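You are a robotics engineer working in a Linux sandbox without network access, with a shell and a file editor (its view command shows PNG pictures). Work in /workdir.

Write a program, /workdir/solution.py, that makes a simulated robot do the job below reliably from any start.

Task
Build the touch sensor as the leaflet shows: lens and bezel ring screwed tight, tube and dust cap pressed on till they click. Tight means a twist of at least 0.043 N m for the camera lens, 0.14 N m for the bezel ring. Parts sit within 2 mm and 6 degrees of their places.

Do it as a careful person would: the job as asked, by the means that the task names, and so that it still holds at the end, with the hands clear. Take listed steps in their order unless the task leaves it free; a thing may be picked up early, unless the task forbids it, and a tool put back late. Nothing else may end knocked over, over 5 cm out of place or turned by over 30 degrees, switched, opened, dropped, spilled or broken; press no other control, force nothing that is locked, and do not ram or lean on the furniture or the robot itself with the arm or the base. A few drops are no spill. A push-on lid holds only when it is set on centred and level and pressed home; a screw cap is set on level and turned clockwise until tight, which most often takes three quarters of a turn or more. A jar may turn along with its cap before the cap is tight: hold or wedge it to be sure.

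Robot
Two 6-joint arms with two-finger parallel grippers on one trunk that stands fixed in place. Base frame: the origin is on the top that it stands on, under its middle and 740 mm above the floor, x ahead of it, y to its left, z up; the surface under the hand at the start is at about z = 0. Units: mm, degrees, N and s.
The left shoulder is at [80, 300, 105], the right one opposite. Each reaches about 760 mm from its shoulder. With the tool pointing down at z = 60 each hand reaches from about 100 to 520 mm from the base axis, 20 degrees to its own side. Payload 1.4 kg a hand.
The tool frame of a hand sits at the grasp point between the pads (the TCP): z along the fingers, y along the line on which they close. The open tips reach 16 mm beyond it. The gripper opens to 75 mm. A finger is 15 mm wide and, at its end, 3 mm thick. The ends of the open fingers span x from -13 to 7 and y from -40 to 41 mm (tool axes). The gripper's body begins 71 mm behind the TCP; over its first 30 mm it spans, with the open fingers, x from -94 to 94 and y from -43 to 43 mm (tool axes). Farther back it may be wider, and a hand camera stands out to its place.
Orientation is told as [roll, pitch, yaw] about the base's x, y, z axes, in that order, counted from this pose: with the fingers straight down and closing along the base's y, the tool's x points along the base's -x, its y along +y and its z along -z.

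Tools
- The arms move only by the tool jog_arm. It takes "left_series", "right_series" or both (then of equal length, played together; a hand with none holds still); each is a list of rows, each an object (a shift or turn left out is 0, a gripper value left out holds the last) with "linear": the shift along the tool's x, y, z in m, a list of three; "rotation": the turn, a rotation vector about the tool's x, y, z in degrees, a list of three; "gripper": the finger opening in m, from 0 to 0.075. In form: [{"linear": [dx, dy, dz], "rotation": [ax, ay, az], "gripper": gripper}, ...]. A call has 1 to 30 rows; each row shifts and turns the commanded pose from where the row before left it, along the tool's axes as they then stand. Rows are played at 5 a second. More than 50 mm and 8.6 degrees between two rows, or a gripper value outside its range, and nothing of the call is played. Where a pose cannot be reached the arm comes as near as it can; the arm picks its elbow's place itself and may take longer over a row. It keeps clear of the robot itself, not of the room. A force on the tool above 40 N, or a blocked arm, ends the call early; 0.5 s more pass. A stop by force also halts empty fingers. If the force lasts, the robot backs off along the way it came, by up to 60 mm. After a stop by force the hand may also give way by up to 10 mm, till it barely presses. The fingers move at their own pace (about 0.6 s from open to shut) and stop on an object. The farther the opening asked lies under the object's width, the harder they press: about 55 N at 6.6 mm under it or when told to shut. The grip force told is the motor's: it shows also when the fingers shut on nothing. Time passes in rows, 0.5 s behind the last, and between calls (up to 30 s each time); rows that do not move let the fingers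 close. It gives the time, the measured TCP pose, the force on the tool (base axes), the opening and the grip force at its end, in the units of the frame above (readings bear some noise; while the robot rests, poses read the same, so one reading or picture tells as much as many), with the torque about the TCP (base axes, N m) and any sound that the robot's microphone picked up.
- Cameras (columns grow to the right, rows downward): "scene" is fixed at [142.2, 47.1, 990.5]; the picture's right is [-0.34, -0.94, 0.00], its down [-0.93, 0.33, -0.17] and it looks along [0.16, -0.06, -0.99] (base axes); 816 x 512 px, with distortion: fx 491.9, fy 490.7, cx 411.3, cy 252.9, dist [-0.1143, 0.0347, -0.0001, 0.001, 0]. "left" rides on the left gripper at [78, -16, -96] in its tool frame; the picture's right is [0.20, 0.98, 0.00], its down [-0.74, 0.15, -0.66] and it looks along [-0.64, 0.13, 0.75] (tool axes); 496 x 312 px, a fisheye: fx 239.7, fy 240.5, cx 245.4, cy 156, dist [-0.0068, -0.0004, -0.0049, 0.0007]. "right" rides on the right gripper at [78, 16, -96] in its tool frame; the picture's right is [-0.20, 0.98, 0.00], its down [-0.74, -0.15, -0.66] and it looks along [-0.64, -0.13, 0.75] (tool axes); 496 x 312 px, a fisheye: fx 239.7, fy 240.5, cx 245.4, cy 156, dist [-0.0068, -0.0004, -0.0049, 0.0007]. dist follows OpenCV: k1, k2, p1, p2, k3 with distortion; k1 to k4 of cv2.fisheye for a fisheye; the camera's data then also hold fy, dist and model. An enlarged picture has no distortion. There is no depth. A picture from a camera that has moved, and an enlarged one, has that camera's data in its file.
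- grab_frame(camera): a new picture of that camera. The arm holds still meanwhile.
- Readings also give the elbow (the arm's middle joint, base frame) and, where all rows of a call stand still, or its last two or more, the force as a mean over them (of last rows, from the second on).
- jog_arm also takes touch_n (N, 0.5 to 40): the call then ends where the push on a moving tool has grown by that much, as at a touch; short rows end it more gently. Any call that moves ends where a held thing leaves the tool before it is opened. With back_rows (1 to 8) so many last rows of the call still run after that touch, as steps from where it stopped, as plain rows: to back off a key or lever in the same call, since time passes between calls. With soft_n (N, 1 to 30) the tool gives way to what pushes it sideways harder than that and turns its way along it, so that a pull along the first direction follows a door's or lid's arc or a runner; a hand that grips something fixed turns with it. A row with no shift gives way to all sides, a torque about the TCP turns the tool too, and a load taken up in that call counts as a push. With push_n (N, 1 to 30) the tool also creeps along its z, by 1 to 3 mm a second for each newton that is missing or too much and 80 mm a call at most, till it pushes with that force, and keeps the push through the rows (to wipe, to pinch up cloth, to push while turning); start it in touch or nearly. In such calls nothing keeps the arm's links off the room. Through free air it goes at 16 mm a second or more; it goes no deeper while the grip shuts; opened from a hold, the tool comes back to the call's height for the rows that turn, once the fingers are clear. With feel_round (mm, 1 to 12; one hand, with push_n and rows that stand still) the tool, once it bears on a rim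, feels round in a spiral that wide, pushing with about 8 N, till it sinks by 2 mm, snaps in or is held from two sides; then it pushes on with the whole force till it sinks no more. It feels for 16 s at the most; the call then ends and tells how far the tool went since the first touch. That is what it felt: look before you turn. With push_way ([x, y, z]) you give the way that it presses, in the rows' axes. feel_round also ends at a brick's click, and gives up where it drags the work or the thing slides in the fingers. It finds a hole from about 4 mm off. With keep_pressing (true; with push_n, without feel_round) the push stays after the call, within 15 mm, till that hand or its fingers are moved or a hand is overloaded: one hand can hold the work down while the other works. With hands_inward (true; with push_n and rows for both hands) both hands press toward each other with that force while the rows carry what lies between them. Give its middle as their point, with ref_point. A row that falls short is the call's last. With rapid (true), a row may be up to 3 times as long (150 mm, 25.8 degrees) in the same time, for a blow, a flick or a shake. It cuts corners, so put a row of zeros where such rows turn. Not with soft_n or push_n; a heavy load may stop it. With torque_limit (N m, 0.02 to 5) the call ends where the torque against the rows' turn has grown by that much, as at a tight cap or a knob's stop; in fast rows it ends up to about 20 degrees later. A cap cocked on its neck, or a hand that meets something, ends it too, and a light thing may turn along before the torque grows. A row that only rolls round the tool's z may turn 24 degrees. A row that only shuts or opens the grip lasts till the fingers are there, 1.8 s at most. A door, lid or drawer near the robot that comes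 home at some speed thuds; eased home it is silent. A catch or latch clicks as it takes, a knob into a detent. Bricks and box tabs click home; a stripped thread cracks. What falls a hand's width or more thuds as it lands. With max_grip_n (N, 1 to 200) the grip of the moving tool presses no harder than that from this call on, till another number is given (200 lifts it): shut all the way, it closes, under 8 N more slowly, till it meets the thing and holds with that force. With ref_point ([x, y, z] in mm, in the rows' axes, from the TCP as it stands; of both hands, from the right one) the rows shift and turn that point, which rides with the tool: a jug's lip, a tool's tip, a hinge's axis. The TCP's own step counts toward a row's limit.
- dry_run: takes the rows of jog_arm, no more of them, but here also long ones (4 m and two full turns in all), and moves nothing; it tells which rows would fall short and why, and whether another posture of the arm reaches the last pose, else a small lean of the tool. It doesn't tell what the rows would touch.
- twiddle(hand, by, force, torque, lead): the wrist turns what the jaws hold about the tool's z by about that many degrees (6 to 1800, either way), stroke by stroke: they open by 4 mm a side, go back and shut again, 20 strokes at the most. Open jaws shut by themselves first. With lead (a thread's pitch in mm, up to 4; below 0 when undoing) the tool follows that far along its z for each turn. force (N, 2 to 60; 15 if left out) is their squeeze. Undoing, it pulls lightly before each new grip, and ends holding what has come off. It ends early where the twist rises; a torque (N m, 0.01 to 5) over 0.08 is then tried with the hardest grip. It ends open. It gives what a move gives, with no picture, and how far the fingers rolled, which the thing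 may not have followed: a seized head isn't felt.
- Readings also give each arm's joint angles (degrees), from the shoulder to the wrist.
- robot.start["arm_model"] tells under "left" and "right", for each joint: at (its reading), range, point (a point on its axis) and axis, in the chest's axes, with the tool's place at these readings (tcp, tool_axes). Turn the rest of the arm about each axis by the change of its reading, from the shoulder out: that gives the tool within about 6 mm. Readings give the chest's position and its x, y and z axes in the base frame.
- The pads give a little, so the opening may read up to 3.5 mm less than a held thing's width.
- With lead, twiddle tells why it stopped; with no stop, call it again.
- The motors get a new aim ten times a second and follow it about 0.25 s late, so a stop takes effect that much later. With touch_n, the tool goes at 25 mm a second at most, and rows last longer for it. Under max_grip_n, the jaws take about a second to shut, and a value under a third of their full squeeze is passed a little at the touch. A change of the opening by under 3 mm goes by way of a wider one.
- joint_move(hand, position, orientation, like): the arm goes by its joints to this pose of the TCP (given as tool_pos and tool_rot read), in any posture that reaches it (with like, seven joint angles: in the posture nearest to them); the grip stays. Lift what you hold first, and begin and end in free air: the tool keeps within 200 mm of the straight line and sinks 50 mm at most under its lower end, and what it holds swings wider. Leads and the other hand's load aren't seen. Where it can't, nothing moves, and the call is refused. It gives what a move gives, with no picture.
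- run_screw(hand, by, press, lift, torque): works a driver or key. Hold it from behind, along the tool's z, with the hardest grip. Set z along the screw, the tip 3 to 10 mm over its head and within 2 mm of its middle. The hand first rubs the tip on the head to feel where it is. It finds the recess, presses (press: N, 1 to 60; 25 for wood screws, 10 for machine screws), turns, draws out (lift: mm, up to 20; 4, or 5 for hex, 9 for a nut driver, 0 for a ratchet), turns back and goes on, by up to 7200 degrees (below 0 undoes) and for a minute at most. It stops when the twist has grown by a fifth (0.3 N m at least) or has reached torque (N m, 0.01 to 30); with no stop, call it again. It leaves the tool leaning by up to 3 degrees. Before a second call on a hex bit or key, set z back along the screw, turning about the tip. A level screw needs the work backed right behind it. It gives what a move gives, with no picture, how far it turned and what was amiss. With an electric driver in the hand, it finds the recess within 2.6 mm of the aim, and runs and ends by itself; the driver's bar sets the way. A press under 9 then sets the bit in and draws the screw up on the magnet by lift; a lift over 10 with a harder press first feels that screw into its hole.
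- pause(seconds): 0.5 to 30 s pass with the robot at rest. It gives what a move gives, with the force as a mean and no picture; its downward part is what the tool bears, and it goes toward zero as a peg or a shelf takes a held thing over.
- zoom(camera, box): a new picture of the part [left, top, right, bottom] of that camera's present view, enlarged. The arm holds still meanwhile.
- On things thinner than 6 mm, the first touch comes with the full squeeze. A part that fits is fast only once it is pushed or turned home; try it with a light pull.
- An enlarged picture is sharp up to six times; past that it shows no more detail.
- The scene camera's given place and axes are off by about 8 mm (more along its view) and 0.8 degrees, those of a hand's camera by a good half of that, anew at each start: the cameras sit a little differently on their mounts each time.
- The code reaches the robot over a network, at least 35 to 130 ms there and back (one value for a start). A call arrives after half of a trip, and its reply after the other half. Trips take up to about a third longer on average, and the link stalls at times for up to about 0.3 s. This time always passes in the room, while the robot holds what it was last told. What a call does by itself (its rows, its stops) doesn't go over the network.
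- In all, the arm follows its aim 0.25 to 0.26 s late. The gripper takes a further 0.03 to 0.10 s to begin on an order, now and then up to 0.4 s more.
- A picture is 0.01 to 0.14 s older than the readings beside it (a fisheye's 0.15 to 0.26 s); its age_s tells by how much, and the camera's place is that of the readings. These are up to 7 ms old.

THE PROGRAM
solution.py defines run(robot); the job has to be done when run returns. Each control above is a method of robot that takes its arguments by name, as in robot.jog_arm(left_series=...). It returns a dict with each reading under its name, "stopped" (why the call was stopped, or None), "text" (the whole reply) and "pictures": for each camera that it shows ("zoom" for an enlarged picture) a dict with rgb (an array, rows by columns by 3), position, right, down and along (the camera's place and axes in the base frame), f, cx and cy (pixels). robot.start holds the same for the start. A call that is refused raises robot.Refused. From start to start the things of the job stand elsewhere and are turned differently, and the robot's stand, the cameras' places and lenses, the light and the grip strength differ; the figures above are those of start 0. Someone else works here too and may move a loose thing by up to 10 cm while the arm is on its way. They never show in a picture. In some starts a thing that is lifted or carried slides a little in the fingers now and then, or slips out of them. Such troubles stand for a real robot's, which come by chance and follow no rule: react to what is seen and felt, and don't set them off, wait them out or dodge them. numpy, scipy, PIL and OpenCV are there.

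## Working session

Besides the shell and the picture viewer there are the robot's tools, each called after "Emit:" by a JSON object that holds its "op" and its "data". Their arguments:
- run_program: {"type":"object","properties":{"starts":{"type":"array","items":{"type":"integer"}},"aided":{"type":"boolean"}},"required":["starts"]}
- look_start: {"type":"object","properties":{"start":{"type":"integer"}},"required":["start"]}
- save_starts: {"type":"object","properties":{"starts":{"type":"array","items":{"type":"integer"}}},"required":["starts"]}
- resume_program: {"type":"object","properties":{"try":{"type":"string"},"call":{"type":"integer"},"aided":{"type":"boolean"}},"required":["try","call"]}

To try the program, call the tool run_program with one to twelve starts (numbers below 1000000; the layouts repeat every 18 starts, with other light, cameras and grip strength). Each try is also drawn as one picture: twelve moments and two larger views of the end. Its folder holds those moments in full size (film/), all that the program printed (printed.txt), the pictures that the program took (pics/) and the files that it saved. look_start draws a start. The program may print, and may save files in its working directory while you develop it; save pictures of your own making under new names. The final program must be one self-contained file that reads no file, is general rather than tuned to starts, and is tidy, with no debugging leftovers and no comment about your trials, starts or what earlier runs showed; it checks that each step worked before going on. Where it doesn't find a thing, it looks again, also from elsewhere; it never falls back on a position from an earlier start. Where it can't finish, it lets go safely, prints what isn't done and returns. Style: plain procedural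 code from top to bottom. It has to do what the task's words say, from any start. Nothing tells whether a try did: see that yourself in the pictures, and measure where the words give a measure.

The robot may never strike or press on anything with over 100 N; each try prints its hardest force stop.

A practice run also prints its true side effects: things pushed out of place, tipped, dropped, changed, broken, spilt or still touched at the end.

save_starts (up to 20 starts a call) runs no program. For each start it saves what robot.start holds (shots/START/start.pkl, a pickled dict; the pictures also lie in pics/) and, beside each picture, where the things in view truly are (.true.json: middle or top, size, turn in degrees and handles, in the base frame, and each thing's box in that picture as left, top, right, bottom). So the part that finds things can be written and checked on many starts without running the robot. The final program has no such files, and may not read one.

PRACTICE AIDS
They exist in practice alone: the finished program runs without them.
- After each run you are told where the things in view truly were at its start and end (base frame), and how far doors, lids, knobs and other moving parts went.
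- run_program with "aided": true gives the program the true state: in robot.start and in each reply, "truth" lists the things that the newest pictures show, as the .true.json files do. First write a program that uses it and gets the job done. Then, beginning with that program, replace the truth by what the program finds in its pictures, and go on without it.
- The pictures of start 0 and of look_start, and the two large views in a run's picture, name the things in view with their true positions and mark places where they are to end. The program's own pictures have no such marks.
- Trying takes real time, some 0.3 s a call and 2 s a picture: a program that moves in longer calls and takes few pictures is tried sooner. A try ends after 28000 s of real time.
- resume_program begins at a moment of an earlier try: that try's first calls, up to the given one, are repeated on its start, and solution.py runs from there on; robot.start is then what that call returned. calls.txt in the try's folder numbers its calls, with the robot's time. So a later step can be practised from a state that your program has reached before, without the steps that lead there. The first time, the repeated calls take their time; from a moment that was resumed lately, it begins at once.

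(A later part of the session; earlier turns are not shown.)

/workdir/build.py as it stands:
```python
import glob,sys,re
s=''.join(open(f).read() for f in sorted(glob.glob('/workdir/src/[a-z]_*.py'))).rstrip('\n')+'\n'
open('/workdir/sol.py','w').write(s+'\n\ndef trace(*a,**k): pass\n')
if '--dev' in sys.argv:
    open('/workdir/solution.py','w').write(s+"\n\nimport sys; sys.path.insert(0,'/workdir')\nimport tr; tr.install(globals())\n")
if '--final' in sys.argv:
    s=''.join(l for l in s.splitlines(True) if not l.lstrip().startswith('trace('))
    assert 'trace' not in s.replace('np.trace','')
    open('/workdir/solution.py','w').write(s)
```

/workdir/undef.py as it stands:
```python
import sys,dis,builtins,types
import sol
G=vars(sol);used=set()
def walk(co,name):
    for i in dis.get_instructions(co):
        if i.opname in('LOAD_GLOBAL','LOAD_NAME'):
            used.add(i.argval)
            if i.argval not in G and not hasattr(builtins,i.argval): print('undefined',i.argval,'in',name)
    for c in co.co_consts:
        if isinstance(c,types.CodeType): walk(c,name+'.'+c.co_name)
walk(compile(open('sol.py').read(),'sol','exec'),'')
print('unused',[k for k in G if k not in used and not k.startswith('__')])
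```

```bash
cd /workdir && cp -r src old/src_029 && python build.py --final && python undef.py; wc solution.py; awk 'length>120' solution.py | wc -l; cp solution.py old/final_030.py; sed -n 1,420p solution.py
```

```text
unused ['run']
 2049 12412 95415 solution.py
0
"""Builds the touch sensor on its foot, part by part, guided by the cameras.

Lengths are in mm, angles in degrees, forces in N. A pose is a 4 x 4 matrix in the base frame.
"""
import time
from contextlib import suppress
from types import SimpleNamespace

import cv2
import numpy as np

HANDS = ('left', 'right')
bot = SimpleNamespace()


class Trouble(Exception):
    """A step did not work out."""


# ---------------------------------------------------------------- poses

def turn(vector):
    """Rotation matrix of a rotation vector."""
    return cv2.Rodrigues(np.radians(np.asarray(vector, float)))[0]


def turn_vector(matrix):
    """Rotation vector of a rotation matrix."""
    skew = np.array([matrix[2, 1] - matrix[1, 2], matrix[0, 2] - matrix[2, 0], matrix[1, 0] - matrix[0, 1]]) / 2
    sine, cosine = np.linalg.norm(skew), (np.trace(matrix) - 1) / 2
    if sine < 1e-6 and cosine < 0:
        return np.degrees(cv2.Rodrigues(np.ascontiguousarray(matrix))[0].ravel())
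    return np.degrees(skew * np.arctan2(sine, cosine) / max(sine, 1e-12))


def frame(position=(0, 0, 0), axes=np.eye(3)):
    pose = np.eye(4)
    pose[:3, :3], pose[:3, 3] = axes, position
    return pose


def upright(position, yaw=0.0):
    return frame(position, turn([0, 0, yaw]))


def levelled(pose):
    return upright(pose[:3, 3], heading(pose[:3, 0]))


def inverse(pose):
    return frame(-pose[:3, :3].T @ pose[:3, 3], pose[:3, :3].T)


def carry(pose, points):
    return np.asarray(points, float) @ pose[:3, :3].T + pose[:3, 3]


def nudged(pose, step):
    """The pose shifted by step[:3] and turned about its own origin by step[3:]."""
    return frame(pose[:3, 3] + step[:3], turn(step[3:]) @ pose[:3, :3])


def gap_between(start, goal):
    """The step that nudges start to goal."""
    return np.r_[goal[:3, 3] - start[:3, 3], turn_vector(goal[:3, :3] @ start[:3, :3].T)]


def squared_up(columns):
    u, _, vt = np.linalg.svd(np.array(columns, float).T)
    return u @ vt


def wrap(angle, period=360):
    return (angle + period / 2) % period - period / 2


def heading(vector):
    return np.degrees(np.arctan2(vector[1], vector[0]))


def along(angle):
    return np.array([np.cos(np.radians(angle)), np.sin(np.radians(angle)), 0])


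def tilt_of(pose):
    return np.degrees(np.arccos(np.clip(pose[2, 2], -1, 1)))


def apart(a, b):
    return np.hypot(a[0] - b[0], a[1] - b[1])


# ---------------------------------------------------------------- arms

DOWN = np.diag([-1.0, 1.0, -1.0])
JOINTS = [0, 1, 3, 4, 5, 6]
STIFFNESS = np.radians([80, 80, 80, 10, 10, 10])        # N m a degree
FRICTION = np.array([0.28, 0.95, 0.75, 0.52, 0.48, 0.55])   # degrees by which a sliding joint trails
SAG = np.array([0, -0.15, -0.15, 0, 0, 0])
FOOT_WEIGHT = 7


def ask(control, **arguments):
    reply = getattr(bot.robot, control)(**arguments)
    if 'left_tool_pos' in reply:
        bot.reply = reply
    bot.sounds += str(reply.get('heard', ''))
    return reply


def clock():
    """Seconds spent so far, in which thinking counts extra."""
    return bot.reply['t'] + 2 * time.process_time()


def new_arm(hand, start):
    told, chest = start['arm_model'][hand], np.array(start['chest position'])
    axes = np.array(told['axis'])[JOINTS]
    arm = SimpleNamespace(hand=hand, side=1 if hand == 'left' else -1,
                          at=np.array(told['at'])[JOINTS], limits=np.array(told['range'])[JOINTS],
                          points=np.array(told['point'])[JOINTS] + chest,
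                          axes=axes / np.linalg.norm(axes, axis=1)[:, None],
                          tool=frame(told['tcp'] + chest, squared_up(told['tool_axes'])),
                          errors=np.zeros(17), sightings=[], anchors=[], friction=np.array([FRICTION, FRICTION]),
                          parked=False, holding=None, held=None, width=0)
    arm.base = arm.points[0]
    arm.aim = joints(arm)
    arm.mount = inverse(read_pose(arm)) @ camera_pose(start['pictures'][hand])
    return arm


def camera_pose(picture):
    return frame(picture['position'], squared_up([picture['right'], picture['down'], picture['along']]))


def read_pose(arm):
    roll, pitch, yaw = bot.reply[arm.hand + '_tool_rot']
    axes = turn([0, 0, yaw]) @ turn([0, pitch, 0]) @ turn([roll, 0, 0]) @ DOWN
    return frame(bot.reply[arm.hand + '_tool_pos'], axes)


def chain(arm, q):
    """Tool pose as the motors tell it, and its change with each joint (mm and degrees a degree)."""
    axes, shift = np.eye(3), np.zeros(3)
    spins, hubs = np.zeros((6, 3)), np.zeros((6, 3))
    for j in range(6):
        spins[j], hubs[j] = axes @ arm.axes[j], axes @ arm.points[j] + shift
        axes = axes @ turn(arm.axes[j] * (q[j] - arm.at[j]))
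        shift = hubs[j] - axes @ arm.points[j]
    pose = frame(shift, axes) @ arm.tool
    return pose, np.vstack([np.radians(np.cross(spins, pose[:3, 3] - hubs)).T, spins.T])


def bending(q):
    """How far the shoulder and the elbow give under the arm's weight, by the unit of their two errors."""
    upper, fore = np.sin(np.radians(q[1])), np.sin(np.radians(q[1] + q[2]))
    return np.array([[0, upper + fore - 1.3, 0, 0, 0, 0], [0, 0, fore - 0.9, 0, 0, 0]]).T


def true_chain(arm, q):
    """As chain, but with the errors of this arm that the pictures have brought out."""
    pose, rates = chain(arm, q + arm.errors[:6] + bending(q) @ arm.errors[12:14])
    tool = pose @ frame(arm.errors[6:9], turn(arm.errors[9:12]))
    return frame(arm.errors[14:]) @ tool, rates_at(rates, tool[:3, 3] - pose[:3, 3])


def rates_at(rates, lever):
    return np.vstack([rates[:3] + np.radians(np.cross(rates[3:].T, lever)).T, rates[3:]])


def solve(arm, goal, q=None, model=true_chain):
    """Joint angles for a tool pose, or None where there are none."""
    if q is None:
        azimuth = heading(goal[:3, 3] - arm.base)
        twist = wrap(heading(goal[:3, 1]) - 90 - azimuth)
        q = [azimuth * arm.axes[0, 2], 25, 80, 75, 90, twist * np.sign(arm.axes[5, 2])]
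    q, weight = np.array(q, float), np.array([1, 1, 1, 3, 3, 3])
    for _ in range(40):
        pose, rates = model(arm, q)
        miss, rates = gap_between(pose, goal) * weight, rates * weight[:, None]
        if np.abs(miss).max() < 2e-3:
            return q
        step = np.linalg.solve(rates.T @ rates + 1e-3 * np.eye(6), rates.T @ miss)
        q += step * min(1, 20 / np.abs(step).max())
    return None


def allowed(arm, q, margin=3.6):
    return q is not None and np.all(q > arm.limits[:, 0] + margin) and np.all(q < arm.limits[:, 1] - margin)


def joints(arm):
    rough = np.array(bot.reply[arm.hand + '_joint angles'])[JOINTS]
    fine = solve(arm, read_pose(arm), rough, chain)
    return rough if fine is None else fine


def tool_pose(arm):
    return true_chain(arm, joints(arm))[0]


def grip_width(arm):
    return bot.reply[arm.hand + '_grip_width']


def row_between(arm, start, end):
    step = inverse(chain(arm, start)[0]) @ chain(arm, end)[0]
    return {'linear': (step[:3, 3] / 1000).tolist(), 'rotation': turn_vector(step[:3, :3]).tolist()}


def size_of(row):
    """How many rows of the greatest length a row amounts to."""
    return max(np.linalg.norm(row['linear']) / 0.045, np.linalg.norm(row['rotation']) / 8.2)


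def fell_short(reply):
    return any('out of reach' in key or 'fall short' in key for key in reply)


def rehearse(arm, path):
    """What would keep the arm from going through these joint angles, in the robot's words; empty where nothing."""
    stations = [arm.aim] + list(path[::-(len(path) // 30 + 1)][::-1])
    rows = [row_between(arm, start, end) for start, end in zip(stations, stations[1:])]
    try:
        reply = ask('dry_run', **{arm.hand + '_series': rows})
    except bot.robot.Refused as refusal:
        return f'refused: {refusal}'
    return reply['text'] if fell_short(reply) else ''


def follow(arm, path, rest=0):
    """Leads the motors' aim through joint angles, and then rests for some rows."""
    stations = [arm.aim]
    for q in list(path) + [path[-1]] * rest:
        parts = int(size_of(row_between(arm, stations[-1], q))) + 1
        stations += list(np.linspace(stations[-1], q, parts + 1)[1:])
    leg = stations[:31]
    rows = [row_between(arm, start, end) for start, end in zip(leg, leg[1:])]
    reply = ask('jog_arm', **{arm.hand + '_series': rows})
    arm.aim = joints(arm) if reply['stopped'] or fell_short(reply) else leg[-1]
    if arm.holding and not grips(arm, arm.width):
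        raise Trouble(f'the {arm.holding} has slipped out')
    if reply['stopped']:
        raise Trouble(reply['stopped'])
    if fell_short(reply):
        regain_step(arm)
        if np.linalg.norm(row_between(arm, arm.aim, leg[-1])['linear']) > 0.025:
            raise Trouble('a move fell short')
    if stations[31:]:
        follow(arm, stations[31:])


def grips(arm, width):
    return abs(grip_width(arm) - width) < 5


def regain_step(arm):
    """Sets the motors' aim to a known pose again, as it drifts from the sum of the rows."""
    if arm.holding == 'foot':
        return
    hand, q = arm.hand, joints(arm)
    try:
        ask('joint_move', hand=hand, position=bot.reply[hand + '_tool_pos'],
            orientation=bot.reply[hand + '_tool_rot'], like=bot.reply[hand + '_joint angles'])
        arm.aim = q
    except bot.robot.Refused:
        pass


def set_fingers(arm, opening, squeeze=None):
    limit = {} if squeeze is None else {'max_grip_n': squeeze}
    ask('jog_arm', **{arm.hand + '_series': [{'gripper': opening / 1000}]}, **limit)


def bearing(arm, q, force=0):
    """The motors' aim that holds the arm at these joint angles, with the fingertips pressing down by force."""
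    force -= FOOT_WEIGHT * (arm.holding == 'foot')
    return q + SAG - np.degrees(chain(arm, q)[1][2] * force) / 1000 / STIFFNESS


def with_lead(arm, path, force=0):
    """The path with each joint's aim so far ahead as its friction will make it trail."""
    led, way, last = [], np.zeros(6), joints(arm)
    for q in path:
        way = np.clip(way + (q - last) / 0.15, -1, 1)
        led.append(bearing(arm, q, force) + way * FRICTION)
        last = q
    return led


def eased(count):
    return (1 - np.cos(np.pi * np.arange(1, count + 1) / count)) / 2


def postures(arm, poses):
    """Joint angles for each tool pose. Where one is too far or high, the fingers lean outward as little as needed."""
    path, lean = [], 0
    for pose in poses:
        outward = path[-1][0] * arm.axes[0, 2] if path else heading(pose[:3, 3] - arm.base)
        for lean in range(max(0, lean - 4), 61, 2):
            swing = turn(-lean * along(outward + 90))
            q = solve(arm, frame(pose[:3, 3], swing @ pose[:3, :3]), path[-1] if path else None)
            if allowed(arm, q):
                break
        else:
            raise Trouble('a pose is out of reach')
        path.append(q)
    return path


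def glide(arm, goal, pace=20, rest=2):
    """Moves the tool along a straight line, by about pace mm a row."""
    here = tool_pose(arm)
    step = gap_between(here, goal)
    count = int(1.5 * max(np.linalg.norm(step[:3]) / pace, np.linalg.norm(step[3:]) / 7.5)) + 1
    follow(arm, with_lead(arm, postures(arm, [nudged(here, step * share) for share in eased(count)])), rest)


def raised(pose, rise):
    return frame((0, 0, rise)) @ pose


def relax(arm, rows=1):
    """Aims the motors where the arm is, so that it neither presses nor creeps."""
    follow(arm, np.linspace(arm.aim, bearing(arm, joints(arm)), rows + 1)[1:])


def settle(arm, goal, tip, sideways, vertical, angular, tries):
    """Works the joints against their friction till a point of the tool is where the goal pose has it."""
    tip, slack = frame(tip), np.array([sideways, sideways, vertical, angular, angular, angular])
    arm.friction = (arm.friction + FRICTION) / 2
    for _ in range(tries):
        q = joints(arm)
        pose, rates = true_chain(arm, q)
        miss = gap_between(pose @ tip, goal @ tip) / slack
        if max(np.hypot(*miss[:2]), np.abs(miss[2:]).max()) < 1:
            break
        rates = rates_at(rates, pose[:3, :3] @ tip[:3, 3]) / slack[:, None]
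        step = np.linalg.solve(rates.T @ rates + np.eye(6), rates.T @ miss)
        way, sides = np.clip(step / 0.08, -1, 1), (np.int_(step > 0), np.arange(6))
        follow(arm, [q + step + SAG + way * arm.friction[sides]])
        shortfall = (q + step - joints(arm)) * way * (np.abs(way) == 1)
        arm.friction[sides] = np.clip(arm.friction[sides] + np.clip(0.6 * shortfall, -0.1, 0.15), 0.1, 1.8)
    relax(arm)


def in_reach(arm, *poses):
    return all(allowed(arm, solve(arm, pose), 4) for pose in poses)


def attainable(arm, pose):
    """Whether the arm can hold the tool in this pose without meeting its limits or the robot."""
    return in_reach(arm, pose) and 'no clear posture' not in rehearse(arm, [solve(arm, pose)])

# ---------------------------------------------------------------- fitting a shape's edges to pictures

RAY_STEPS = np.r_[np.arange(0.7, 10, 0.7), np.arange(10, 100, 2.0)].astype(np.float32)


def edge_field(rgb, blur):
    """Products of the picture's slopes, from which the strength of an edge in any direction follows."""
    tone = rgb.astype(np.float32)
    tone = cv2.GaussianBlur(3 * tone - 2 * tone.mean(2, keepdims=True), (0, 0), blur)
    level = cv2.blur(cv2.dilate(rgb.mean(2, dtype=np.float32), np.ones((int(4 * blur + 5),) * 2)), (3, 3)) + 12
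    gx, gy = (cv2.Sobel(tone, cv2.CV_32F, a, 1 - a) * (blur / 6 / level[..., None]) for a in (1, 0))
    return np.dstack([(gx * gx).mean(2), (2 * gx * gy).mean(2), (gy * gy).mean(2)])


def make_view(picture, pose):
    return SimpleNamespace(rgb=picture['rgb'], pose=pose, f=picture['f'],
                           centre=np.array([picture['cx'], picture['cy']]), screens=[],
                           sharp=edge_field(picture['rgb'], 1.0), soft=edge_field(picture['rgb'], 3.0))


def project(view, points):
    local = (points - view.pose[:3, 3]) @ view.pose[:3, :3]
    return view.f * local[..., :2] / np.maximum(local[..., 2:], 1) + view.centre


def in_picture(view, pixels):
    height, width = view.rgb.shape[:2]
    return (pixels.min(-1) > 3) & (pixels[..., 0] < width - 4) & (pixels[..., 1] < height - 4)


def sample(image, pixels):
    flat = pixels.reshape(-1, 2).astype(np.float32)
    grid = np.pad(flat, ((0, 1024 - len(flat) % 1024), (0, 0))).reshape(-1, 1024, 2)
    values = cv2.remap(image, grid, None, cv2.INTER_LINEAR).reshape((-1,) + image.shape[2:])
    return values[:len(flat)].reshape(pixels.shape[:-1] + image.shape[2:])


def edge_strength(field, pixels, normals):
    g, nx, ny = sample(field, pixels), normals[..., 0], normals[..., 1]
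    return np.sqrt(np.maximum(0, g[..., 0] * nx ** 2 + g[..., 1] * (nx * ny) + g[..., 2] * ny ** 2))


def saturate(strength):
    return strength / (strength + 0.03)


def pixels_and_normals(view, points, tangents):
    pixels = project(view, points)
    run = project(view, points + 0.05 * tangents) - pixels
    run /= np.linalg.norm(run, axis=-1, keepdims=True) + 1e-12
    return pixels, np.stack([run[..., 1], -run[..., 0]], -1)


def outline(shape, eye, spacing):
    """Points and tangents on a shape's edges, in its own frame.

    rings: (radius, z, x); lines: two ends; walls: (radius, z0, z1, x), the two sides of a cylinder seen from eye.
    """
    points, tangents = [], []
    for radius, z, x in shape.get('rings', ()):
        angle = np.linspace(0, 2 * np.pi, max(12, int(2 * np.pi * radius / spacing)), endpoint=False)
        points.append(np.c_[x + radius * np.cos(angle), radius * np.sin(angle), z + 0 * angle])
        tangents.append(np.c_[-np.sin(angle), np.cos(angle), 0 * angle])
    lines = list(shape.get('lines', ()))
    for radius, z0, z1, x in shape.get('walls', ()):
        spread = np.degrees(np.arccos(min(1, radius / (apart(eye, (x, 0)) + 1e-9))))
```

Emit:
{"op": "run_program", "data": {"starts": [3000,3001,3002,3003,3004,3005,3006,3007,3008,3009,3010,3011]}}

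```text
start 3000: the program ran to its end; ended at 858 s after 700 calls; force stops 0; side effects: none; picture: runs/030_start3000/film.png
truly, at the start (base frame, mm): sensor foot middle [124.0, 81.0, 15.0], turned 42.0 degrees; camera board middle [419.0, -112.0, 8.0], turned 166.0 degrees; light ring middle [380.0, 112.0, 7.0], turned -52.0 degrees; acrylic disc middle [342.0, -208.0, 7.0], turned 57.0 degrees; gel dome middle [252.0, -220.0, 11.0], turned -44.0 degrees; camera lens middle [309.0, 179.0, 10.0], turned 31.0 degrees; sensor tube middle [252.0, 70.0, 24.0], turned -166.0 degrees; bezel ring middle [150.0, -57.0, 17.0], turned 121.0 degrees; dust cap middle [267.0, -30.0, 11.0], turned 166.0 degrees; lens holder middle [255.0, 205.0, 6.0], turned -90.0 degrees; first sensor tote middle [560.0, 460.0, 38.0], turned -90.0 degrees; second sensor tote middle [560.0, -460.0, 38.0], turned -90.0 degrees; leaflet middle [589.0, -73.0, 133.0], turned -83.0 degrees
truly, at the end (base frame, mm): sensor foot middle [125.0, 80.0, 15.0], turned 37.0 degrees; light ring middle [125.0, 80.0, 62.0], turned -40.0 degrees; camera lens middle [125.0, 80.0, 41.0], turned -21.0 degrees; sensor tube middle [125.0, 80.0, 36.0], turned 166.0 degrees; bezel ring middle [125.0, 80.0, 70.0], turned 122.0 degrees; dust cap middle [125.0, 80.0, 89.0], turned 147.0 degrees; lens holder middle [255.0, 205.0, 6.0], turned -90.0 degrees; second sensor tote middle [560.0, -460.0, 38.0], turned -90.0 degrees; first sensor tote middle [560.0, 460.0, 38.0], turned -90.0 degrees
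The touch sensor is built.

start 3001: the program ran to its end; ended at 904 s after 732 calls; force stops 0; side effects: none; picture: runs/030_start3001/film.png
truly, at the start (base frame, mm): sensor foot middle [379.0, -6.0, 15.0], turned -36.0 degrees; camera board middle [330.0, 162.0, 8.0], turned -107.0 degrees; light ring middle [117.0, 128.0, 7.0], turned 119.0 degrees; acrylic disc middle [254.0, -279.0, 7.0], turned 69.0 degrees; gel dome middle [255.0, -32.0, 11.0], turned 12.0 degrees; camera lens middle [172.0, -192.0, 10.0], turned 108.0 degrees; sensor tube middle [400.0, 155.0, 24.0], turned 85.0 degrees; bezel ring middle [379.0, -175.0, 17.0], turned -48.0 degrees; dust cap middle [368.0, -285.0, 11.0], turned -48.0 degrees; first sensor tote middle [560.0, 360.0, 38.0], turned -90.0 degrees; lens holder middle [255.0, 105.0, 6.0], turned -90.0 degrees; leaflet middle [594.0, -27.0, 133.0], turned -95.0 degrees; second sensor tote middle [560.0, -560.0, 38.0], turned -90.0 degrees
truly, at the end (base frame, mm): sensor foot middle [163.0, 20.0, 15.0], turned -34.0 degrees; camera board middle [163.0, 20.0, 30.0], turned -35.0 degrees; sensor tube middle [163.0, 20.0, 36.0], turned 74.0 degrees; bezel ring middle [163.0, 20.0, 70.0], turned -63.0 degrees; dust cap middle [163.0, 20.0, 89.0], turned 0.0 degrees; second sensor tote middle [560.0, -560.0, 38.0], turned -90.0 degrees
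The touch sensor is built.

start 3002: the program ran to its end; ended at 886 s after 755 calls; force stops 0; side effects: none; picture: runs/030_start3002/film.png
truly, at the start (base frame, mm): sensor foot middle [420.0, 18.0, 15.0], turned -176.0 degrees; camera board middle [319.0, 11.0, 8.0], turned -111.0 degrees; light ring middle [272.0, 356.0, 7.0], turned 22.0 degrees; acrylic disc middle [132.0, -97.0, 7.0], turned 148.0 degrees; gel dome middle [297.0, -147.0, 11.0], turned -124.0 degrees; camera lens middle [261.0, 25.0, 10.0], turned 115.0 degrees; sensor tube middle [171.0, 52.0, 24.0], turned -113.0 degrees; bezel ring middle [204.0, -304.0, 17.0], turned 104.0 degrees; dust cap middle [319.0, -66.0, 11.0], turned -86.0 degrees; lens holder middle [255.0, 205.0, 6.0], turned -90.0 degrees; first sensor tote middle [560.0, 460.0, 38.0], turned -90.0 degrees; second sensor tote middle [560.0, -460.0, 38.0], turned -90.0 degrees; leaflet middle [633.0, 7.0, 133.0], turned -95.0 degrees
truly, at the end (base frame, mm): sensor foot middle [351.0, 89.0, 15.0], turned -134.0 degrees; camera board middle [351.0, 89.0, 30.0], turned -135.0 degrees; light ring middle [351.0, 89.0, 62.0], turned -30.0 degrees; sensor tube middle [351.0, 89.0, 36.0], turned -83.0 degrees; bezel ring middle [351.0, 89.0, 70.0], turned -114.0 degrees; dust cap middle [351.0, 89.0, 89.0], turned -52.0 degrees; lens holder middle [255.0, 205.0, 6.0], turned -90.0 degrees; first sensor tote middle [560.0, 460.0, 38.0], turned -90.0 degrees; second sensor tote middle [560.0, -460.0, 38.0], turned -90.0 degrees
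board: the foot has slipped out
The touch sensor is built.

start 3003: the program ran to its end; ended at 883 s after 706 calls; force stops 0; side effects: none; picture: runs/030_start3003/film.png
truly, at the start (base frame, mm): sensor foot middle [306.0, -64.0, 15.0], turned -100.0 degrees; camera board middle [164.0, -125.0, 8.0], turned -96.0 degrees; light ring middle [443.0, -13.0, 7.0], turned -179.0 degrees; acrylic disc middle [356.0, 77.0, 7.0], turned 51.0 degrees; gel dome middle [309.0, -194.0, 11.0], turned 100.0 degrees; camera lens middle [228.0, 251.0, 10.0], turned 106.0 degrees; sensor tube middle [126.0, 25.0, 24.0], turned 72.0 degrees; bezel ring middle [409.0, -194.0, 17.0], turned -43.0 degrees; dust cap middle [203.0, -248.0, 11.0], turned 72.0 degrees; first sensor tote middle [560.0, 360.0, 38.0], turned -90.0 degrees; lens holder middle [255.0, 105.0, 6.0], turned -90.0 degrees; leaflet middle [651.0, -93.0, 133.0], turned -93.0 degrees; second sensor tote middle [560.0, -560.0, 38.0], turned -90.0 degrees
truly, at the end (base frame, mm): sensor foot middle [305.0, -62.0, 15.0], turned -102.0 degrees; light ring middle [305.0, -62.0, 62.0], turned -70.0 degrees; acrylic disc middle [305.0, -62.0, 71.0], turned 146.0 degrees; camera lens middle [305.0, -62.0, 41.0], turned 37.0 degrees; sensor tube middle [305.0, -62.0, 36.0], turned 36.0 degrees; bezel ring middle [305.0, -62.0, 70.0], turned 40.0 degrees; dust cap middle [305.0, -62.0, 89.0], turned 111.0 degrees; lens holder middle [255.0, 105.0, 6.0], turned -90.0 degrees; second sensor tote middle [560.0, -560.0, 38.0], turned -90.0 degrees
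The touch sensor is built.

start 3004: the program ran to its end; ended at 1071 s after 1309 calls; force stops 0; side effects: none; picture: runs/030_start3004/film.png
truly, at the start (base frame, mm): sensor foot middle [268.0, 55.0, 15.0], turned 12.0 degrees; light ring middle [382.0, 351.0, 7.0], turned 50.0 degrees; acrylic disc middle [158.0, 112.0, 7.0], turned -51.0 degrees; gel dome middle [156.0, -36.0, 11.0], turned 86.0 degrees; camera lens middle [188.0, 329.0, 10.0], turned -112.0 degrees; sensor tube middle [293.0, 215.0, 24.0], turned 67.0 degrees; bezel ring middle [230.0, -74.0, 17.0], turned 176.0 degrees; dust cap middle [187.0, -194.0, 11.0], turned 137.0 degrees; lens holder middle [255.0, 305.0, 6.0], turned -90.0 degrees; second sensor tote middle [560.0, -360.0, 38.0], turned -90.0 degrees; leaflet middle [563.0, 128.0, 133.0], turned -94.0 degrees; first sensor tote middle [560.0, 560.0, 38.0], turned -90.0 degrees
truly, at the end (base frame, mm): sensor foot middle [268.0, 53.0, 15.0], turned -5.0 degrees; sensor tube middle [268.0, 53.0, 36.0], turned 21.0 degrees; bezel ring middle [268.0, 53.0, 70.0], turned 176.0 degrees; dust cap middle [268.0, 53.0, 89.0], turned -152.0 degrees; lens holder middle [255.0, 305.0, 6.0], turned -90.0 degrees; first sensor tote middle [560.0, 560.0, 38.0], turned -90.0 degrees; grease tin middle [255.0, -945.0, 18.0], turned -80.0 degrees
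board: the fingers do not get round the board
ring: the ring is no longer where it was seen
ring: the ring is not where it was
cap: the fingers do not get round the cap
cap: the fingers do not get round the cap
The touch sensor is built.

start 3005: the program ran to its end; ended at 943 s after 792 calls; force stops 0; side effects: none; picture: runs/030_start3005/film.png
truly, at the start (base frame, mm): sensor foot middle [236.0, -153.0, 15.0], turned -80.0 degrees; camera board middle [159.0, -286.0, 8.0], turned 102.0 degrees; light ring middle [170.0, 224.0, 7.0], turned -169.0 degrees; acrylic disc middle [282.0, -307.0, 7.0], turned -57.0 degrees; gel dome middle [158.0, -425.0, 11.0], turned -168.0 degrees; camera lens middle [160.0, -2.0, 10.0], turned -153.0 degrees; sensor tube middle [23.0, -154.0, 24.0], turned -162.0 degrees; bezel ring middle [289.0, -457.0, 17.0], turned 50.0 degrees; dust cap middle [361.0, -73.0, 11.0], turned 42.0 degrees; first sensor tote middle [510.0, 310.0, 38.0], turned -90.0 degrees; leaflet middle [592.0, -233.0, 133.0], turned -89.0 degrees; lens holder middle [205.0, 55.0, 6.0], turned -90.0 degrees; second sensor tote middle [510.0, -610.0, 38.0], turned -90.0 degrees
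truly, at the end (base frame, mm): sensor foot middle [235.0, -153.0, 15.0], turned -82.0 degrees; sensor tube middle [235.0, -153.0, 36.0], turned 161.0 degrees; bezel ring middle [235.0, -153.0, 70.0], turned 126.0 degrees; dust cap middle [235.0, -153.0, 89.0], turned 32.0 degrees; second sensor tote middle [510.0, -610.0, 38.0], turned -90.0 degrees; first sensor tote middle [510.0, 310.0, 38.0], turned -90.0 degrees
bezel: the bezel is no longer where it was seen
The touch sensor is built.

start 3006: the program ran to its end; ended at 891 s after 699 calls; force stops 0; side effects: none; picture: runs/030_start3006/film.png
truly, at the start (base frame, mm): sensor foot middle [358.0, -3.0, 15.0], turned -7.0 degrees; camera board middle [309.0, 174.0, 8.0], turned -80.0 degrees; light ring middle [304.0, 269.0, 7.0], turned 170.0 degrees; acrylic disc middle [236.0, 30.0, 7.0], turned 119.0 degrees; gel dome middle [285.0, -178.0, 11.0], turned 111.0 degrees; camera lens middle [112.0, 124.0, 10.0], turned -34.0 degrees; sensor tube middle [372.0, 90.0, 24.0], turned 102.0 degrees; bezel ring middle [463.0, -118.0, 17.0], turned 176.0 degrees; dust cap middle [256.0, -365.0, 11.0], turned 76.0 degrees; lens holder middle [255.0, 205.0, 6.0], turned -90.0 degrees; first sensor tote middle [560.0, 460.0, 38.0], turned -90.0 degrees; second sensor tote middle [560.0, -460.0, 38.0], turned -90.0 degrees; leaflet middle [634.0, -14.0, 133.0], turned -85.0 degrees
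truly, at the end (base frame, mm): sensor foot middle [179.0, -50.0, 15.0], turned -3.0 degrees; camera board middle [180.0, -50.0, 30.0], turned -3.0 degrees; light ring middle [179.0, -50.0, 62.0], turned 83.0 degrees; sensor tube middle [179.0, -50.0, 36.0], turned 56.0 degrees; bezel ring middle [179.0, -50.0, 70.0], turned 138.0 degrees; dust cap middle [179.0, -50.0, 89.0], turned 154.0 degrees; lens holder middle [255.0, 205.0, 6.0], turned -90.0 degrees; first sensor tote middle [560.0, 460.0, 38.0], turned -90.0 degrees; second sensor tote middle [560.0, -460.0, 38.0], turned -90.0 degrees
The touch sensor is built.

start 3007: the program ran to its end; ended at 911 s after 733 calls; force stops 0; side effects: none; picture: runs/030_start3007/film.png
truly, at the start (base frame, mm): sensor foot middle [164.0, -70.0, 15.0], turned -134.0 degrees; camera board middle [303.0, 352.0, 8.0], turned -121.0 degrees; light ring middle [309.0, 225.0, 7.0], turned -128.0 degrees; acrylic disc middle [306.0, -8.0, 7.0], turned -71.0 degrees; gel dome middle [250.0, -306.0, 11.0], turned 85.0 degrees; camera lens middle [305.0, 415.0, 10.0], turned -16.0 degrees; sensor tube middle [278.0, 120.0, 24.0], turned -171.0 degrees; bezel ring middle [393.0, 95.0, 17.0], turned -177.0 degrees; dust cap middle [313.0, -110.0, 11.0], turned 97.0 degrees; second sensor tote middle [510.0, -410.0, 38.0], turned -90.0 degrees; lens holder middle [205.0, 255.0, 6.0], turned -90.0 degrees; first sensor tote middle [510.0, 510.0, 38.0], turned -90.0 degrees; leaflet middle [571.0, 17.0, 133.0], turned -85.0 degrees
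truly, at the end (base frame, mm): sensor foot middle [164.0, -70.0, 15.0], turned -134.0 degrees; camera board middle [164.0, -70.0, 30.0], turned -135.0 degrees; light ring middle [163.0, -71.0, 62.0], turned 174.0 degrees; acrylic disc middle [164.0, -71.0, 71.0], turned -52.0 degrees; camera lens middle [164.0, -70.0, 41.0], turned -179.0 degrees; sensor tube middle [164.0, -70.0, 36.0], turned 152.0 degrees; bezel ring middle [164.0, -70.0, 70.0], turned -97.0 degrees; dust cap middle [164.0, -70.0, 89.0], turned 123.0 degrees; lens holder middle [205.0, 255.0, 6.0], turned -90.0 degrees; first sensor tote middle [510.0, 510.0, 38.0], turned -90.0 degrees; second sensor tote middle [510.0, -410.0, 38.0], turned -90.0 degrees
The touch sensor is built.

start 3008: the program ran to its end; ended at 882 s after 717 calls; force stops 0; side effects: none; picture: runs/030_start3008/film.png
truly, at the start (base frame, mm): sensor foot middle [279.0, -73.0, 15.0], turned 133.0 degrees; camera board middle [355.0, 224.0, 8.0], turned 32.0 degrees; light ring middle [80.0, 119.0, 7.0], turned -59.0 degrees; acrylic disc middle [332.0, 125.0, 7.0], turned -43.0 degrees; gel dome middle [242.0, -243.0, 11.0], turned -15.0 degrees; camera lens middle [271.0, 155.0, 10.0], turned 154.0 degrees; sensor tube middle [152.0, -138.0, 24.0], turned 105.0 degrees; bezel ring middle [197.0, 68.0, 17.0], turned -1.0 degrees; dust cap middle [231.0, -431.0, 11.0], turned 1.0 degrees; first sensor tote middle [510.0, 410.0, 38.0], turned -90.0 degrees; lens holder middle [205.0, 155.0, 6.0], turned -90.0 degrees; second sensor tote middle [510.0, -510.0, 38.0], turned -90.0 degrees; leaflet middle [522.0, -32.0, 133.0], turned -91.0 degrees
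truly, at the end (base frame, mm): sensor foot middle [280.0, -74.0, 15.0], turned 127.0 degrees; camera board middle [280.0, -74.0, 30.0], turned 127.0 degrees; acrylic disc middle [280.0, -74.0, 71.0], turned -167.0 degrees; camera lens middle [280.0, -74.0, 41.0], turned -126.0 degrees; sensor tube middle [280.0, -74.0, 36.0], turned 85.0 degrees; bezel ring middle [280.0, -74.0, 70.0], turned -30.0 degrees; dust cap middle [280.0, -74.0, 89.0], turned 79.0 degrees; second sensor tote middle [510.0, -510.0, 38.0], turned -90.0 degrees; first sensor tote middle [510.0, 410.0, 38.0], turned -90.0 degrees; lens holder middle [205.0, 155.0, 6.0], turned -90.0 degrees
The touch sensor is built.

start 3009: the program ran to its end; ended at 994 s after 770 calls; force stops 0; side effects: none; picture: runs/030_start3009/film.png
truly, at the start (base frame, mm): sensor foot middle [297.0, -57.0, 15.0], turned 21.0 degrees; camera board middle [425.0, -80.0, 8.0], turned 150.0 degrees; light ring middle [135.0, 193.0, 7.0], turned 51.0 degrees; acrylic disc middle [392.0, -200.0, 7.0], turned 100.0 degrees; gel dome middle [416.0, 5.0, 11.0], turned 56.0 degrees; camera lens middle [309.0, 305.0, 10.0], turned 172.0 degrees; sensor tube middle [169.0, 10.0, 24.0], turned 52.0 degrees; bezel ring middle [368.0, 111.0, 17.0], turned -21.0 degrees; dust cap middle [148.0, -188.0, 11.0], turned 41.0 degrees; lens holder middle [255.0, 205.0, 6.0], turned -90.0 degrees; first sensor tote middle [560.0, 460.0, 38.0], turned -90.0 degrees; second sensor tote middle [560.0, -460.0, 38.0], turned -90.0 degrees; leaflet middle [588.0, 17.0, 133.0], turned -87.0 degrees
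truly, at the end (base frame, mm): sensor foot middle [295.0, -58.0, 15.0], turned 17.0 degrees; camera board middle [295.0, -58.0, 30.0], turned 16.0 degrees; gel dome middle [295.0, -58.0, 83.0], turned -15.0 degrees; camera lens middle [295.0, -58.0, 41.0], turned 20.0 degrees; sensor tube middle [295.0, -58.0, 36.0], turned 24.0 degrees; bezel ring middle [295.0, -58.0, 70.0], turned -103.0 degrees; dust cap middle [295.0, -58.0, 89.0], turned 46.0 degrees; lens holder middle [255.0, 205.0, 6.0], turned -90.0 degrees; second sensor tote middle [560.0, -460.0, 38.0], turned -90.0 degrees; first sensor tote middle [560.0, 460.0, 38.0], turned -90.0 degrees
The touch sensor is built.

start 3010: the program ran to its end; ended at 936 s after 763 calls; force stops 0; side effects: none; picture: runs/030_start3010/film.png
truly, at the start (base frame, mm): sensor foot middle [137.0, 86.0, 15.0], turned -1.0 degrees; camera board middle [370.0, 286.0, 8.0], turned -138.0 degrees; light ring middle [216.0, 207.0, 7.0], turned -104.0 degrees; acrylic disc middle [136.0, -52.0, 7.0], turned -54.0 degrees; gel dome middle [252.0, -281.0, 11.0], turned -136.0 degrees; camera lens middle [221.0, 124.0, 10.0], turned 94.0 degrees; sensor tube middle [322.0, 194.0, 24.0], turned 30.0 degrees; bezel ring middle [281.0, -37.0, 17.0], turned -134.0 degrees; dust cap middle [338.0, -188.0, 11.0], turned 141.0 degrees; lens holder middle [255.0, 305.0, 6.0], turned -90.0 degrees; second sensor tote middle [560.0, -360.0, 38.0], turned -90.0 degrees; leaflet middle [612.0, 88.0, 133.0], turned -86.0 degrees; first sensor tote middle [560.0, 560.0, 38.0], turned -90.0 degrees
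truly, at the end (base frame, mm): sensor foot middle [137.0, 82.0, 15.0], turned -9.0 degrees; camera board middle [137.0, 82.0, 30.0], turned -9.0 degrees; sensor tube middle [137.0, 82.0, 36.0], turned -25.0 degrees; bezel ring middle [137.0, 82.0, 70.0], turned -154.0 degrees; dust cap middle [137.0, 82.0, 89.0], turned 128.0 degrees; lens holder middle [255.0, 305.0, 6.0], turned -90.0 degrees; first sensor tote middle [560.0, 560.0, 38.0], turned -90.0 degrees; grease tin middle [255.0, -945.0, 18.0], turned -80.0 degrees
The touch sensor is built.

start 3011: the program ran to its end; ended at 886 s after 722 calls; force stops 0; side effects: none; picture: runs/030_start3011/film.png
truly, at the start (base frame, mm): sensor foot middle [423.0, -143.0, 15.0], turned -8.0 degrees; camera board middle [201.0, 247.0, 8.0], turned 125.0 degrees; light ring middle [419.0, 41.0, 7.0], turned 89.0 degrees; acrylic disc middle [314.0, -307.0, 7.0], turned 48.0 degrees; gel dome middle [129.0, -6.0, 11.0], turned -73.0 degrees; camera lens middle [287.0, 23.0, 10.0], turned 87.0 degrees; sensor tube middle [221.0, 120.0, 24.0], turned 71.0 degrees; bezel ring middle [94.0, -110.0, 17.0], turned 99.0 degrees; dust cap middle [297.0, -172.0, 11.0], turned -8.0 degrees; lens holder middle [255.0, 205.0, 6.0], turned -90.0 degrees; first sensor tote middle [560.0, 460.0, 38.0], turned -90.0 degrees; second sensor tote middle [560.0, -460.0, 38.0], turned -90.0 degrees; leaflet middle [654.0, -36.0, 133.0], turned -92.0 degrees
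truly, at the end (base frame, mm): sensor foot middle [221.0, -43.0, 15.0], turned 9.0 degrees; light ring middle [221.0, -43.0, 62.0], turned 59.0 degrees; camera lens middle [221.0, -43.0, 41.0], turned 89.0 degrees; sensor tube middle [221.0, -43.0, 36.0], turned 54.0 degrees; bezel ring middle [221.0, -43.0, 70.0], turned 76.0 degrees; dust cap middle [221.0, -43.0, 89.0], turned 22.0 degrees; lens holder middle [255.0, 205.0, 6.0], turned -90.0 degrees; second sensor tote middle [560.0, -460.0, 38.0], turned -90.0 degrees; first sensor tote middle [560.0, 460.0, 38.0], turned -90.0 degrees
The touch sensor is built.
```

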